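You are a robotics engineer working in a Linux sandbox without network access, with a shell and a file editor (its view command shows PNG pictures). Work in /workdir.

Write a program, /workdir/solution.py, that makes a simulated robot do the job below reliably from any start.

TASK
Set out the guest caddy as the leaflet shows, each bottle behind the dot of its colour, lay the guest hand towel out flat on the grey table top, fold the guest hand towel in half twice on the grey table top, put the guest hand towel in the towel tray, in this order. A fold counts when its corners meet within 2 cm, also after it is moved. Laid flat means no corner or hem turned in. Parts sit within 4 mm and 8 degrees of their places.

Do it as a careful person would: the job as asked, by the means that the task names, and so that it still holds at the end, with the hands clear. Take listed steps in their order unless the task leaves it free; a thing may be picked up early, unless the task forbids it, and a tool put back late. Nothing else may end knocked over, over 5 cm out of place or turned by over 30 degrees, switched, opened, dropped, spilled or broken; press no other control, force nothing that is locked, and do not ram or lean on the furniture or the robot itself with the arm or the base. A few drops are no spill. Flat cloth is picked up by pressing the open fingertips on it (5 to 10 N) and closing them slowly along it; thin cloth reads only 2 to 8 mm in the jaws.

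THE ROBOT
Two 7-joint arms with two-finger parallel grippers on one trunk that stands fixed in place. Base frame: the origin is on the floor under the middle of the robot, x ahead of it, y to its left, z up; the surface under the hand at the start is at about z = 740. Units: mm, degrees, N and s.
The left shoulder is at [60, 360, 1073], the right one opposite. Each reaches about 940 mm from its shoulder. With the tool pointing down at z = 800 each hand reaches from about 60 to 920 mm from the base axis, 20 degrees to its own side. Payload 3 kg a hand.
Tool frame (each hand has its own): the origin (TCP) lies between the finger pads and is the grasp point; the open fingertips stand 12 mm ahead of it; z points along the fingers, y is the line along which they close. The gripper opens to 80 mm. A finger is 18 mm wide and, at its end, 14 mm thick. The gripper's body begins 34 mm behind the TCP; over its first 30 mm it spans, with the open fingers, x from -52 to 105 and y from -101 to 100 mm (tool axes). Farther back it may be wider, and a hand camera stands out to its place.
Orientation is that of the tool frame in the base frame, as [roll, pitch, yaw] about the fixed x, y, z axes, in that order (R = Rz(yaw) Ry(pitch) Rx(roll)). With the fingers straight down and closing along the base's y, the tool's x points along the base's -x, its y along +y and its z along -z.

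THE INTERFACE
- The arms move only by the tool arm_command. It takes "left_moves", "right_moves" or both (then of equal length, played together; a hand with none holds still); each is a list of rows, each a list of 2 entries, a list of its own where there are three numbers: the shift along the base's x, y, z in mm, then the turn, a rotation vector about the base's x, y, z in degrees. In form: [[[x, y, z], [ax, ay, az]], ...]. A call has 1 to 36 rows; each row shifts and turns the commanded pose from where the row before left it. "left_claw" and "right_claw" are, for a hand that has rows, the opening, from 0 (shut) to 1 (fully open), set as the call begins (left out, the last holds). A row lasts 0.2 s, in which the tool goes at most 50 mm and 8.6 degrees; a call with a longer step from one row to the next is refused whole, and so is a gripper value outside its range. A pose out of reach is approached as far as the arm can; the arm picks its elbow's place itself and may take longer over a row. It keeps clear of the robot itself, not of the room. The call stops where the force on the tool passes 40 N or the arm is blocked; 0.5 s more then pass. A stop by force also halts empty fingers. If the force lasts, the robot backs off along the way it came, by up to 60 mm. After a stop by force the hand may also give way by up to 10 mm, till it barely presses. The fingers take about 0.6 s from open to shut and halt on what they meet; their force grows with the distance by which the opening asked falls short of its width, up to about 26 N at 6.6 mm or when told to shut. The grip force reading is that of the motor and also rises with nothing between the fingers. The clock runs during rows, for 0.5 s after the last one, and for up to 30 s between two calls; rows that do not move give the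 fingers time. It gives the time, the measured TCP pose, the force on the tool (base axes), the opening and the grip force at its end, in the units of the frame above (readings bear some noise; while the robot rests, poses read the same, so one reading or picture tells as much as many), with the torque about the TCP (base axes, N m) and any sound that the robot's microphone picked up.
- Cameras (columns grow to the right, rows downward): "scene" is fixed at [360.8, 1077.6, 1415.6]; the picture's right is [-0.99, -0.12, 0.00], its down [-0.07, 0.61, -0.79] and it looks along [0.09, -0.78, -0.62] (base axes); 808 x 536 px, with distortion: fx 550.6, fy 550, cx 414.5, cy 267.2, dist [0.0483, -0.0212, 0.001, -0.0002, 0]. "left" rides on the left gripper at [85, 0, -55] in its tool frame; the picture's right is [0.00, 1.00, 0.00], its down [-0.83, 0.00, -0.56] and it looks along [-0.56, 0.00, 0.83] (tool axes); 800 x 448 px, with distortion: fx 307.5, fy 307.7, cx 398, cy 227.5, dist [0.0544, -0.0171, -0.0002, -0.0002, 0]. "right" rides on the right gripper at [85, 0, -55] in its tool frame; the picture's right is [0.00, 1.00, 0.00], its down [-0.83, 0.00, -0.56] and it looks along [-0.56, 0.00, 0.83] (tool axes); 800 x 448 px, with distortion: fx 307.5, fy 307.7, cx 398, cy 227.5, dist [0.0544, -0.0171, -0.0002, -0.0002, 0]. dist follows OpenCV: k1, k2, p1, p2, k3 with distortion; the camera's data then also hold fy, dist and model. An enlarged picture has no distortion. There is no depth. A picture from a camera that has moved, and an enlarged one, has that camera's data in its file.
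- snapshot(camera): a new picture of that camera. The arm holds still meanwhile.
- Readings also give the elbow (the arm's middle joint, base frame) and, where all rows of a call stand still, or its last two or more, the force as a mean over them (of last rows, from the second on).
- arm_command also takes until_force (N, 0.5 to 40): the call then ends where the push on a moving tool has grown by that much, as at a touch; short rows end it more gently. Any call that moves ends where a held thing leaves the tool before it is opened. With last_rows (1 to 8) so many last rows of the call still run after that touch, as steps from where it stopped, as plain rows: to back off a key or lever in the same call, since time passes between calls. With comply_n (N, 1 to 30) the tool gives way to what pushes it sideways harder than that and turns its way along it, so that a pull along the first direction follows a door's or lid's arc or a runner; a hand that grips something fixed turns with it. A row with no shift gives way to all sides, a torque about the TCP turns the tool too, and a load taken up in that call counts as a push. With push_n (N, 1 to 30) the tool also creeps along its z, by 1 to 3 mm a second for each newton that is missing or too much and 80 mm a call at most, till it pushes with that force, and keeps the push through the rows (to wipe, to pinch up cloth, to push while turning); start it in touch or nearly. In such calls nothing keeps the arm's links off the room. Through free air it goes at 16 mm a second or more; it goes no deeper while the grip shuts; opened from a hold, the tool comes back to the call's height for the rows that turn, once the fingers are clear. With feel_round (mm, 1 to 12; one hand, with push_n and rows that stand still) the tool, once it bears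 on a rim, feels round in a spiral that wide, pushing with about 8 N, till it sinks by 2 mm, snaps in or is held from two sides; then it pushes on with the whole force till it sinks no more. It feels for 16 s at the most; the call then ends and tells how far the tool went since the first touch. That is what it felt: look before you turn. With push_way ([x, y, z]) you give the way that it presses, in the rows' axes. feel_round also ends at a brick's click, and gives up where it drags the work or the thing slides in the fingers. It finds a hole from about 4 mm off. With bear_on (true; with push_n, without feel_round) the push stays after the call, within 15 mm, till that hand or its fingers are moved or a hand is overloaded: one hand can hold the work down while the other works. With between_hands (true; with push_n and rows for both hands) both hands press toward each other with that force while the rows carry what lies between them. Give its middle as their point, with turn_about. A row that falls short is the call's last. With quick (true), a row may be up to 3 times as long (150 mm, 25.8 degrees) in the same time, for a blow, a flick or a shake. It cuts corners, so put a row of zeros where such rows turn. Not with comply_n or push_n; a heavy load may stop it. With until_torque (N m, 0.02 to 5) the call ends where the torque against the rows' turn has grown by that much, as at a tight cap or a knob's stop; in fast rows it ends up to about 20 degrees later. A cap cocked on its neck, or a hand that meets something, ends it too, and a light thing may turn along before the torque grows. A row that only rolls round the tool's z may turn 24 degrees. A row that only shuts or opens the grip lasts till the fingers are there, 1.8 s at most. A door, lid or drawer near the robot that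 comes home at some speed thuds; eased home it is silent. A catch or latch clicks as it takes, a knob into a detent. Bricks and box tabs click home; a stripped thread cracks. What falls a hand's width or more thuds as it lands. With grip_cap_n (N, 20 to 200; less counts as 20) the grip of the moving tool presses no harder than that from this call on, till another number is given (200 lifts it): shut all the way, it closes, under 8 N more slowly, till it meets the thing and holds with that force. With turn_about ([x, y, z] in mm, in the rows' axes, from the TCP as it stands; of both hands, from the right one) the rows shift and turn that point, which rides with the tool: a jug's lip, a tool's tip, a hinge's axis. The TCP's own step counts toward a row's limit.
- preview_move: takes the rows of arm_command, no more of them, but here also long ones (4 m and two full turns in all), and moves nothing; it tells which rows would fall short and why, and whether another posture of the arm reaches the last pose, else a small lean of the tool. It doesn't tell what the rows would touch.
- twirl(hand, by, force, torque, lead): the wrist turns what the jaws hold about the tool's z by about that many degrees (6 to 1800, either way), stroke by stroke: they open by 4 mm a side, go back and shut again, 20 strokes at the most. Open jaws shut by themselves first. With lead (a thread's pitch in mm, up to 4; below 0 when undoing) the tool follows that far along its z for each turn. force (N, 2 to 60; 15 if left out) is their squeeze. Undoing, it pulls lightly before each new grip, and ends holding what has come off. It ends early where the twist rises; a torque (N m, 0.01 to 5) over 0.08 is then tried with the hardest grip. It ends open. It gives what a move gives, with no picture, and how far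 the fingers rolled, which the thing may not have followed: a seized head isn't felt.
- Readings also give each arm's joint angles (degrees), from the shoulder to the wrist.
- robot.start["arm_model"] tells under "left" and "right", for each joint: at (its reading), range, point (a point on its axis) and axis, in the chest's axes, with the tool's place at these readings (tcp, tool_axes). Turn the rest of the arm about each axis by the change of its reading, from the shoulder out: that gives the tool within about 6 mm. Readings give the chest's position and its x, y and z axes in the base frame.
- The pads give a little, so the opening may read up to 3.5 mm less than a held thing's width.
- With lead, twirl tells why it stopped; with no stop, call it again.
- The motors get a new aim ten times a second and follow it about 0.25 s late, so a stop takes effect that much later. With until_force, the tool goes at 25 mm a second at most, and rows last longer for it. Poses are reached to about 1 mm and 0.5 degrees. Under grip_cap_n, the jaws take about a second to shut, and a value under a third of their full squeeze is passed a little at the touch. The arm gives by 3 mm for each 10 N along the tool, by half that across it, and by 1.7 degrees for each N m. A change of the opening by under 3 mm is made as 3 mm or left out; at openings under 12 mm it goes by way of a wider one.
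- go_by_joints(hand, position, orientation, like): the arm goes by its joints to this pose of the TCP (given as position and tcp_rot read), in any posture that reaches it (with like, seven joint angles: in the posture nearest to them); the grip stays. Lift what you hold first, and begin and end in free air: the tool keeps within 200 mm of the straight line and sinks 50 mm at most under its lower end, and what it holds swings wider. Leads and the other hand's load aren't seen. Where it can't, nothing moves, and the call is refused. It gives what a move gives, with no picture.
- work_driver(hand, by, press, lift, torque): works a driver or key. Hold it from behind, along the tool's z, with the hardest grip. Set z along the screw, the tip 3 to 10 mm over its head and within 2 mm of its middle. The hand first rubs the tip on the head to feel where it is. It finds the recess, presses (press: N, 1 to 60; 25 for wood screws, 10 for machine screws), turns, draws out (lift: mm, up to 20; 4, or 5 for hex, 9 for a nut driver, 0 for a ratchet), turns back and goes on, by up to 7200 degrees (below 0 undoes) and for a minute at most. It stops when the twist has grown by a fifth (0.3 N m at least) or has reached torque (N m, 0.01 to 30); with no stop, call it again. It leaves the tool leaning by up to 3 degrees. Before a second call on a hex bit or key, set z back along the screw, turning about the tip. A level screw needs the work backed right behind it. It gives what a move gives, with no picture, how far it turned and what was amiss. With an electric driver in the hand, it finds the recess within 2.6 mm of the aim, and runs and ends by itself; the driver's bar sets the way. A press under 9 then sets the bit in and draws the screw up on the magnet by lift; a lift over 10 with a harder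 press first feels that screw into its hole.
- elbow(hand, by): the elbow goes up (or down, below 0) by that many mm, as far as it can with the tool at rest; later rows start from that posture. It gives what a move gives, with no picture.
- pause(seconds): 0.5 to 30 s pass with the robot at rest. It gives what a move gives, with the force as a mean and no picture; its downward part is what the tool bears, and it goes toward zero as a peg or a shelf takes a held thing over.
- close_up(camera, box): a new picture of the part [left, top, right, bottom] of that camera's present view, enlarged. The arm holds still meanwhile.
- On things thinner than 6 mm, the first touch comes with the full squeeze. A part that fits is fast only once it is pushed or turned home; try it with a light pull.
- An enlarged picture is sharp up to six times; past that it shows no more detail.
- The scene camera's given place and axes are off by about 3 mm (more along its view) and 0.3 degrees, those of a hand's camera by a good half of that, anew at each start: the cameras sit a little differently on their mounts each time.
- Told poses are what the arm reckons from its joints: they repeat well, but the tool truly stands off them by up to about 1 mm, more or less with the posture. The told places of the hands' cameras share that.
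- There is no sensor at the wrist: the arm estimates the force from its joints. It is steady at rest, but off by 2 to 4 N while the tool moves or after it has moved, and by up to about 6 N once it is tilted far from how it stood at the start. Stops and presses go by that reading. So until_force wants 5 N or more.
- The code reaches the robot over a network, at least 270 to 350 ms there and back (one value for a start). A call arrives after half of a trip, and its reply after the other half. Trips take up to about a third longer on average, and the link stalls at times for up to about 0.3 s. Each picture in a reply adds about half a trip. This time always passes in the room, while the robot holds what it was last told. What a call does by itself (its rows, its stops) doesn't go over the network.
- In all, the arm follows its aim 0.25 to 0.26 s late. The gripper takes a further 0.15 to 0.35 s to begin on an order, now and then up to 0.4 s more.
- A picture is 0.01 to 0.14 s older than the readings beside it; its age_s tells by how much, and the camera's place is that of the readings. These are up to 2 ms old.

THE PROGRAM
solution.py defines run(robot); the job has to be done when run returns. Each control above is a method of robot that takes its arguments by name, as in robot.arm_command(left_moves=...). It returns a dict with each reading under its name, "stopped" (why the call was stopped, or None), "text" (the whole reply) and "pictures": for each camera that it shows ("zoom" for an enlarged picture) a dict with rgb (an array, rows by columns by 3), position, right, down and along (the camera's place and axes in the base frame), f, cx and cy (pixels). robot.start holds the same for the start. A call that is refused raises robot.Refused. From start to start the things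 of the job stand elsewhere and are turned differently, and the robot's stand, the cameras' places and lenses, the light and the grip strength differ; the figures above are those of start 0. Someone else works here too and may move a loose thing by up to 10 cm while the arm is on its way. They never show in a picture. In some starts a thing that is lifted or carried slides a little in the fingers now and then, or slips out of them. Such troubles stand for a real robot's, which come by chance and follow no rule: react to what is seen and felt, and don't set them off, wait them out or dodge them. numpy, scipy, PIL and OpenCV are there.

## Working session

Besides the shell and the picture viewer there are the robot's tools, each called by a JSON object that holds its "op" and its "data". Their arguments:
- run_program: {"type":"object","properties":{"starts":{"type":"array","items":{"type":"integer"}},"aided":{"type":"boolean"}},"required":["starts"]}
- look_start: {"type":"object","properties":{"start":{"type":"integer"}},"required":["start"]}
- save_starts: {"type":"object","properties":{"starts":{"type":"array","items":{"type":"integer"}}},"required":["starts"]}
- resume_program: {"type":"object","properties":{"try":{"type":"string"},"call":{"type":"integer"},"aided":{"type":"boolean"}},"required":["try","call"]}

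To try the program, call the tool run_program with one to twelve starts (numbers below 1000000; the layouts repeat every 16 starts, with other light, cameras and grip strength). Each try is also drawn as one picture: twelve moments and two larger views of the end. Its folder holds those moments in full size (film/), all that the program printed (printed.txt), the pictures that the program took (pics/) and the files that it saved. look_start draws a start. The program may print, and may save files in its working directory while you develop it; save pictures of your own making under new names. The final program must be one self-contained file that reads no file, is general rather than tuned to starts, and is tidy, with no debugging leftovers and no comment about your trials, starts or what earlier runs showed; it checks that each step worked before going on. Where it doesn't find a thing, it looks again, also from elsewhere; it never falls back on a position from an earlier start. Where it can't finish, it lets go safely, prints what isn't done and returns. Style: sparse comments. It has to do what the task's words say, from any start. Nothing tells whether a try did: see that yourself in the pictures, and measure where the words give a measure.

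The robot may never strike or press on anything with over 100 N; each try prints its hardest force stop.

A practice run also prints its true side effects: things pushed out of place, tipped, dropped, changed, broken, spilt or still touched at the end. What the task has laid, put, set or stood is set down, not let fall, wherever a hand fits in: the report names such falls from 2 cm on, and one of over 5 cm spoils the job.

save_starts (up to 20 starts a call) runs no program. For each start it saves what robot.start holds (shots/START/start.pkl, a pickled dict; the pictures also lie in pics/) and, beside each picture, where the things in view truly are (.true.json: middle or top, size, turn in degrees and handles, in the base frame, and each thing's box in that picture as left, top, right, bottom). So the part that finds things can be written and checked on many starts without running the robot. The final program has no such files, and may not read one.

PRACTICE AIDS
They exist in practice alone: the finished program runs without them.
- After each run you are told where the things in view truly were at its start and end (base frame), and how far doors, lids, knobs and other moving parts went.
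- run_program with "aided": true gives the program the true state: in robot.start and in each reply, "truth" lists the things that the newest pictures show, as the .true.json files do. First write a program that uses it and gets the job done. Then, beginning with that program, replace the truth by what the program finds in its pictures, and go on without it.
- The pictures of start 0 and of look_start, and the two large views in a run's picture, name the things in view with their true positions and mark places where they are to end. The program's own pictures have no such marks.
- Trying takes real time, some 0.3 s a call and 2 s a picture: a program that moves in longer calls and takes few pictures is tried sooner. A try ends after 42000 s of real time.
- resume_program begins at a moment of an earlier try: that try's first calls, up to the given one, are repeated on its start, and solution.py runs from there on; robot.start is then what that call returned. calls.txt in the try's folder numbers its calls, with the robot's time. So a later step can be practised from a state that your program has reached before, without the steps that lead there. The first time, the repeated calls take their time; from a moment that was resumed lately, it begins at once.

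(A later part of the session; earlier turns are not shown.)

View /workdir/dev/a.png

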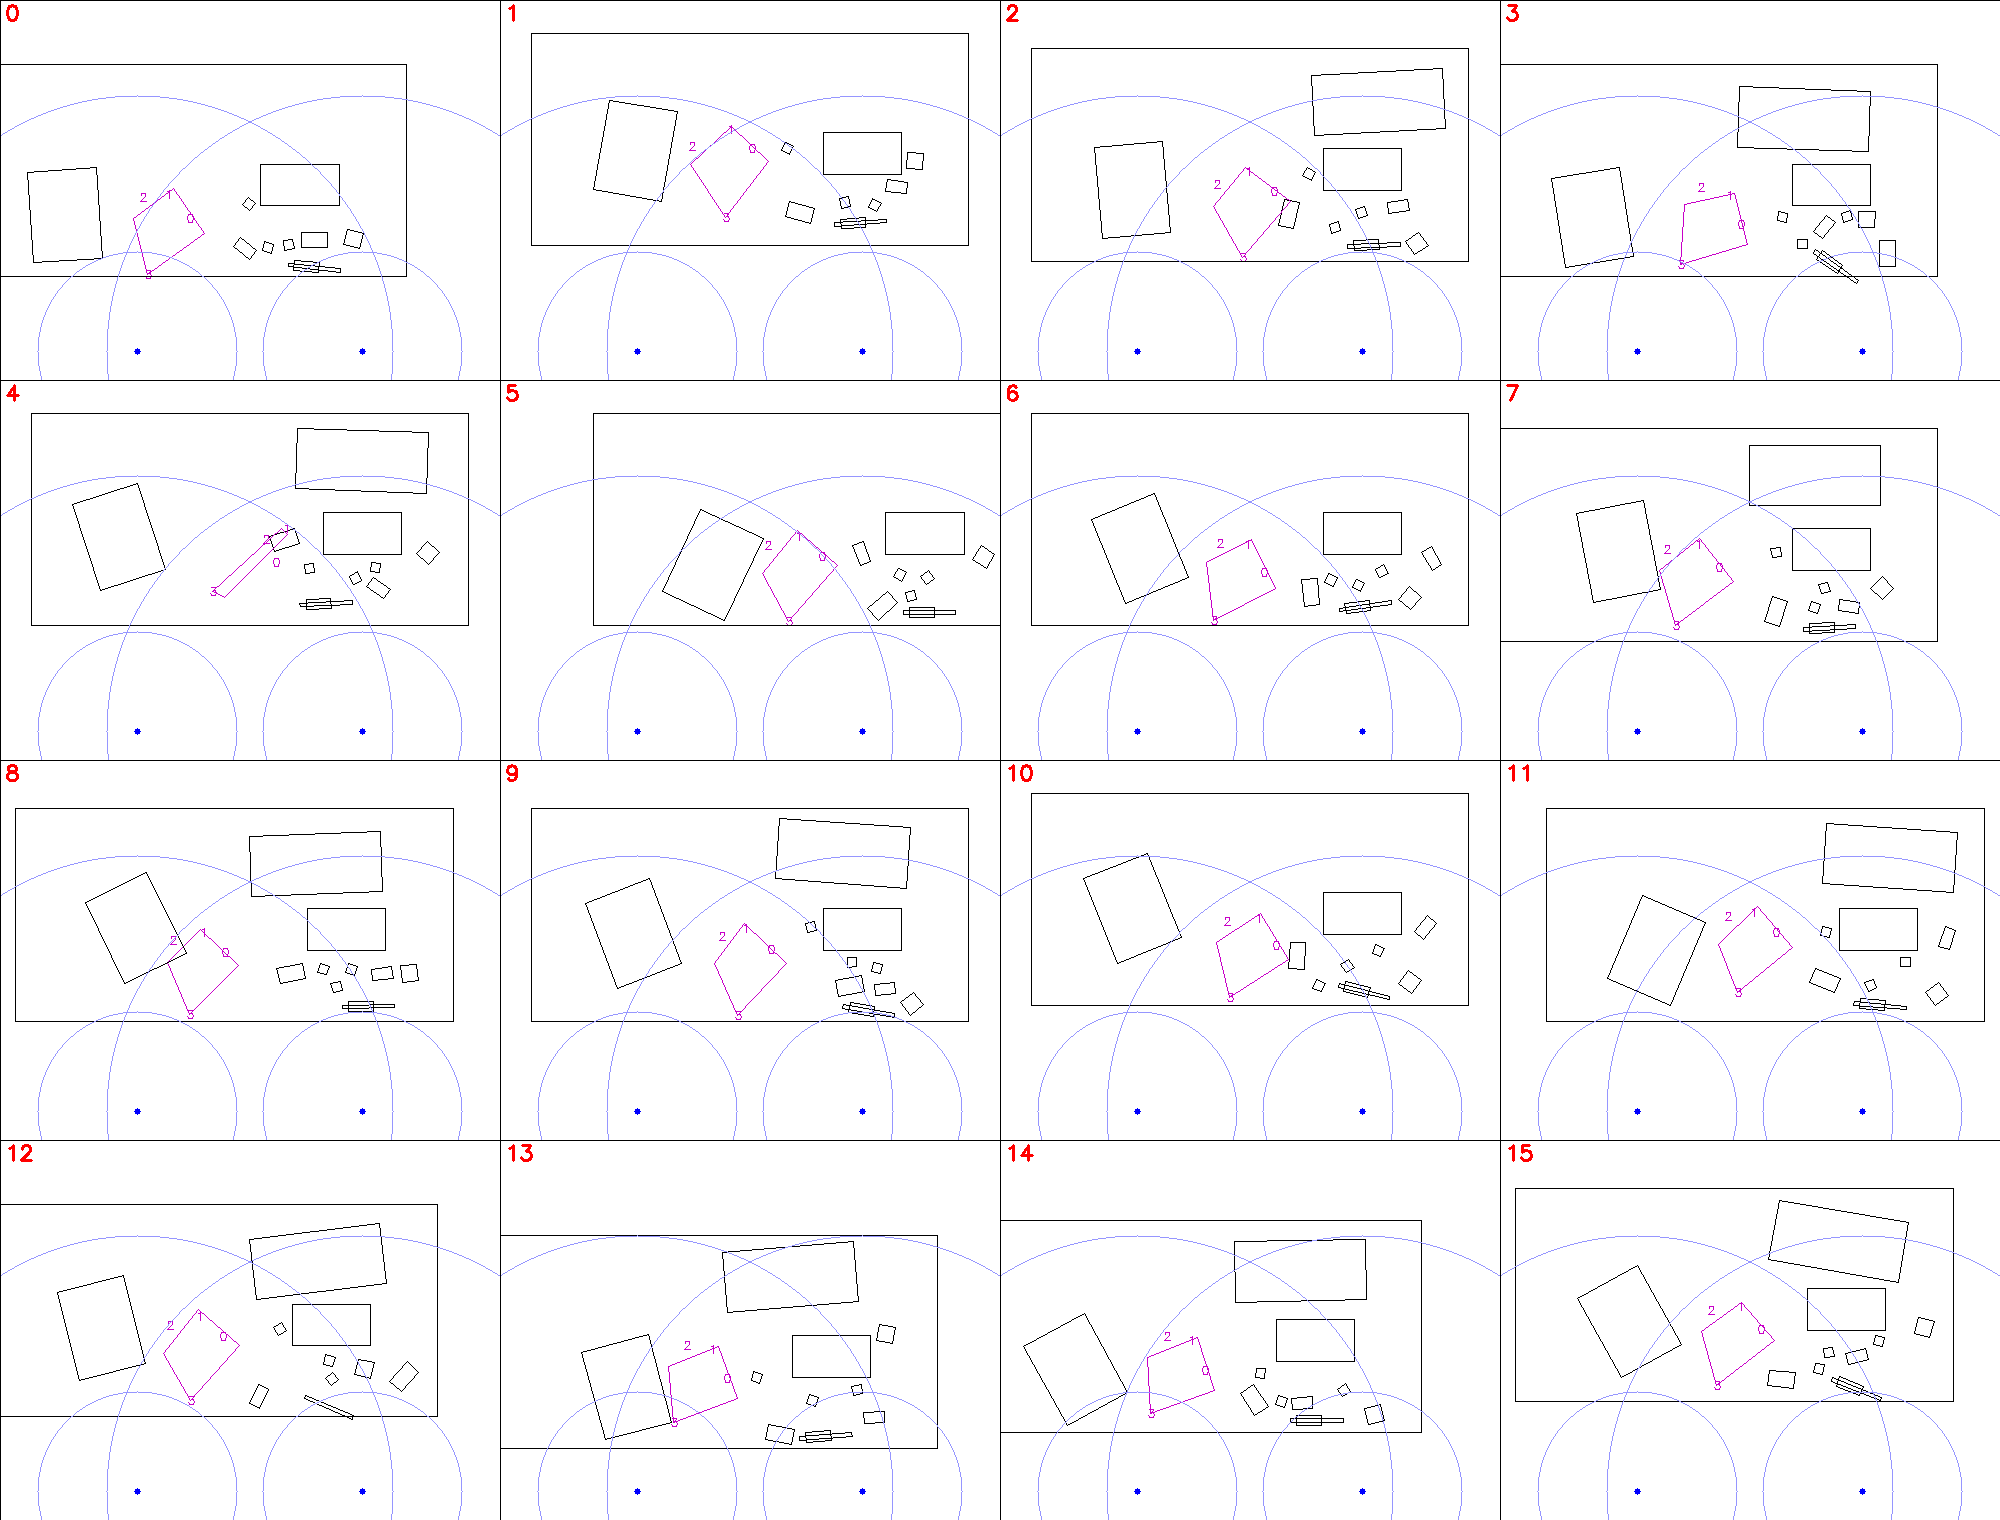

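```bash
cd /workdir; cat > dev/lib1.py <<'E'
import math, time, pickle
import numpy as np
import cv2
from scipy.spatial.transform import Rotation as Rot
A=lambda *v: np.array(v[0] if len(v)==1 else v,float)
CAMP=A(85,0,-55)
Z=[[0,0,0],[0,0,0]]
FLIP=np.diag([-1.,1,-1])
def frame(p): return Rot.from_euler('ZYX',p[3:6],degrees=True).as_matrix()@FLIP
def wrap(a,mid=0,span=360): return (a-mid+span/2)%span-span/2+mid
def unit(v): return v/np.linalg.norm(v)
def heading(v): return math.degrees(math.atan2(v[1],v[0]))
def dirv(a): return A(math.cos(math.radians(a)),math.sin(math.radians(a)))
def P(xy,z,yaw=0,pitch=0,roll=0): return A(xy[0],xy[1],z,yaw,pitch,roll)
def up(p,dz): return p+A(0,0,dz,0,0,0)
def campose(xy,z,yaw=0,pitch=0,roll=0):
    p=P(xy,z,yaw,pitch,roll); p[:3]-=frame(p)@CAMP; return p
SH={'left':A(60,360,1073),'right':A(60,-360,1073)}
def stretch(h,p):
    z=frame(p)[:,2]; d=SH[h]-(p[:3]-207*z); a=d@z
    return math.hypot(a,math.sqrt(d@d-a*a)-88)
def goodyaw(h,xy,yaw,span=360):
    az=heading(A(xy[:2])-SH[h][:2]); return wrap(yaw,az+(45 if h=='right' else -45),span)
STD={'stopped','text','t','truth','pictures','chest position','chest axes'}
class Bot:
    def __init__(s,robot):
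        s.r=robot; s.last=robot.start; s.yaw={'left':0,'right':0}; s.truth=robot.start.get('truth'); s.t0=time.time()
    def pose(s,h):
        e=Rot.from_matrix(Rot.from_euler('xyz',s.last[h+'_tcp_rot'],degrees=True).as_matrix()@FLIP).as_euler('ZYX',degrees=True)
        e[0]=wrap(e[0],s.yaw[h]); return np.r_[s.last[h+'_position'],e]
    def cmd(s,**k):
        s.last=l=s.r.arm_command(**k)
        if l['stopped']: print('  STOP',l['t'],l['stopped'][:150])
        for a in l:
            if a not in STD and not a.startswith(('left_','right_')) and 'joints allow' not in a: print('  NOTE',l['t'],a,l[a])
        return l
    def rows(s,ways,step=45,turn=8,n=1):
        cur={h:s.pose(h) for h in ways}; out={h:[] for h in ways}; yaws={h:[] for h in ways}
        for i in range(len(next(iter(ways.values())))):
            m=n
            for h in ways:
                d=ways[h][i]-cur[h]; m=max(m,math.ceil(np.linalg.norm(d[:3])/step),math.ceil(np.abs(d[3:]).sum()/turn))
            for h in ways:
                q=np.linspace(cur[h],ways[h][i],m+1)
                for a,b in zip(q,q[1:]):
                    out[h].append([(b-a)[:3].tolist(),Rot.from_matrix(frame(b)@frame(a).T).as_rotvec(degrees=True).tolist()]); yaws[h].append(b[3])
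                cur[h]=ways[h][i]
        return out,yaws
    def go(s,ways,step=45,turn=8,claw=None,n=1,**k):
        ways={h:(w if isinstance(w,list) else [w]) for h,w in ways.items()}
        rows,yaws=s.rows(ways,step,turn,n); N=len(next(iter(rows.values())))
        for i in range(0,N,36):
            a={h+'_moves':r[i:i+36] for h,r in rows.items()}
            if claw is not None: a.update({h+'_claw':claw/80 for h in ways})
            s.cmd(**a,**k)
            for h in ways: s.yaw[h]=yaws[h][i:i+36][-1]
            if s.last['stopped']: break
        err=max(np.linalg.norm(s.pose(h)[:3]-w[-1][:3]) for h,w in ways.items())
        if err>5 and not k: print('  SHORT',s.last['t'],round(err),{h:(s.pose(h).round(),w[-1].round(),s.last[h+'_joint angles']) for h,w in ways.items()})
        return err<5
    def move(s,h,*w,**k): return s.go({h:list(w)},**k)
    def preview(s,ways):
        rows,_=s.rows(ways,step=400,turn=45)
        return s.r.preview_move(**{h+'_moves':r for h,r in rows.items()})['text']
    def still(s,hs,n=1,gap=None,**k):
        if isinstance(hs,str): hs=[hs]
        a={}
        for h in hs:
            a[h+'_moves']=[Z]*n
            if gap is not None: a[h+'_claw']=gap/80
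        return s.cmd(**a,**k)
    def snap(s,c):
        r=s.r.snapshot(camera=c); s.truth=r.get('truth'); return r['pictures'][c]
    def zoom(s,c,box):
        r=s.r.close_up(camera=c,box=[int(v) for v in box]); s.truth=r.get('truth'); return r['pictures']['zoom']
    def thing(s,name,src=None):
        for t in (src or s.truth or []):
            if t['name']==name and 'centre' in t: return t
    def show(s,h,tag=''):
        l=s.last; print(tag,h,l['t'],s.pose(h).round(1).tolist(),'F',l[h+'_contact_force'],'gap',l[h+'_finger_gap'],l[h+'_grip_force'])
    def tw(s,tag):
        t=s.thing('guest hand towel'); print(tag,round(time.time()-s.t0),s.last['t'],t and (np.int32(t['own_corners']).tolist(),t['lies_open'],t['top_z'])); return t
def layout(robot):
    import builtins
    t=[t for t in robot.start['truth'] if t['name']=='guest hand towel'][0]['centre']
    return int(np.argmin([np.hypot(t[0]-x,t[1]-y) for x,y in [(465,258),(665,56),(534,-11),(467,102),(595,-6),(586,-165),(559,25),(560,168),(535,144),(541,-4),(576,-14),(600,-21),(524,149),(417,142),(445,213),(552,33)]]))
E
cat > dev/e4.py <<'E'
def reach(robot):
    b=Bot(robot); t=b.thing('guest toothbrush'); tab=[t for t in robot.start['truth'] if t['name']=='grey table top'][0]['top']
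    yaw=t['yaw']+90; c=A(t['centre'][:2]); head=-dirv(yaw); hole=A(tab[0]-46+36,tab[1]-360-102.5)
    b.move('left',P((450,400),1050)); b.move('right',P((480,-200),950,60))
    for h in ('right',):
      for g in (125,):
        for tl in (0,10,20):
            for roll in (0,-10,-20,10):
                p=P(c+head*(g-84),760,yaw,-tl,roll)
                print(h,g,tl,roll,round(stretch(h,p)),frame(p)[:,2].round(2),b.preview({h:[p+A(120,0,100,0,0,0),p+A(120,0,40,0,0,0),up(p,40),p]}))
    for tl in (5,15,25):
        for y in (70,90,110):
            p=P(hole,870,y,90-tl); print('place',tl,y,round(stretch('right',p)),b.preview({'right':[up(p,80),p]}))
    for x in (330,300,280,260,240,220):
        print('vertical',x,b.preview({'right':[P((x+100,-360),900),P((x,-360),900),P((x,-360),760)]}))
    b.move('right',P((450,-550),1050)); b.move('left',P((450,0),950,-30))
    for y in (yaw,yaw-360):
        p=P(c+head*41,760,y,-20); q=P(hole,870,y-yaw+90,70)
        print('left',y,round(stretch('left',p)),round(stretch('left',q)),b.preview({'left':[up(p,100),p,up(p,200),up(q,80),q]}))
def pinch(b,g,gap=40):
    b.go({h:[up(p,90),p] for h,p in g.items()},claw=gap)
    for h in g:
        b.still(h,2,push_n=6)
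        b.still(h,4,gap=0,push_n=6); b.show(h,'shut')
def towel(robot,L):
    b=Bot(robot); tab=[t for t in robot.start['truth'] if t['name']=='grey table top'][0]['top']
    t=b.tw('start'); m=A(t['centre'][:2]); C=A(t['own_corners'])[:,:2]
    yc={9:20,6:15,11:-20,1:60,0:200,7:115,10:40}[L]; x0=max(tab[0]-340+30,380); away=L in(9,11,7)
    look=campose((x0+170,yc),1200,0,25)
    b.go({'left':P((420,480),1050),'right':P((500,-100),950)})
    d=unit(m-C[3]); p=P(C[3]+d*20,760,heading(d))
    pinch(b,{'right':p})
    q=P((x0+40,yc-135),760,45)
    b.move('right',up(p,60),(p+q)/2+A(40,0,110,0,0,0),up(q,50)+A(25,25,0,0,0,0),q,step=30)
    b.still('right',2,gap=40)
    b.move('right',up(q,100),P((420,yc-400),1000))
    b.move('left',look,claw=80); b.snap('left'); t=b.tw('dragged'); m=A(t['centre'][:2]); C=A(t['own_corners'])[:,:2]
    hem=heading(C[2]-C[3])
    g={'right':P(C[3]+dirv(hem-45)*20,760,hem-45),'left':P(C[2]+dirv(hem-135)*20,760,hem-135)}
    b.go({h:up(p,200) for h,p in g.items()})
    pinch(b,g)
    def pair(x,z,w,yaw,lean=0): return {'left':P((x,yc+w),z,-yaw,0,0),'right':P((x,yc-w),z,yaw,0,0)}
    def path(*ps): return {h:[p[h] for p in ps] for h in ps[0]}
    b.go({h:up(p,60) for h,p in g.items()})
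    xs=x0+40 if away else min(x0+330,690)
    b.go(path(pair((x0+xs)/2+60,1000,120,75),pair(xs,1170,125,90)),step=35); b.snap('left'); b.tw('up')
    for w in (132,136,140):
        b.go(pair(xs,1170,w,90)); b.still(['left','right'],3); b.show('left'); b.show('right')
        if b.last['right_contact_force'][1]-b.last['left_contact_force'][1]>10: break
    b.snap('scene'); b.tw('taut'); w=132
    if away: b.go(path(pair(xs+50,1100,w,95),pair(xs+330,790,w,130),pair(xs+380,760,w,135)),step=30)
    else: b.go(path(pair(xs-50,1100,w,85),pair(x0+50,790,w,50),pair(x0,760,w,45)),step=30)
    b.still(['left','right'],3,gap=40)
    b.go({h:up(b.pose(h),100) for h in SH})
    b.go({'left':look,'right':P((420,yc-400),1000)},claw=80); b.snap('left'); b.tw('end')
def run(robot):
    L=layout(robot)
    if L in (13,14,3): reach(robot)
    else: towel(robot,L)
E
cat dev/lib1.py dev/e4.py > solution.py
```

```text
(no output)
```

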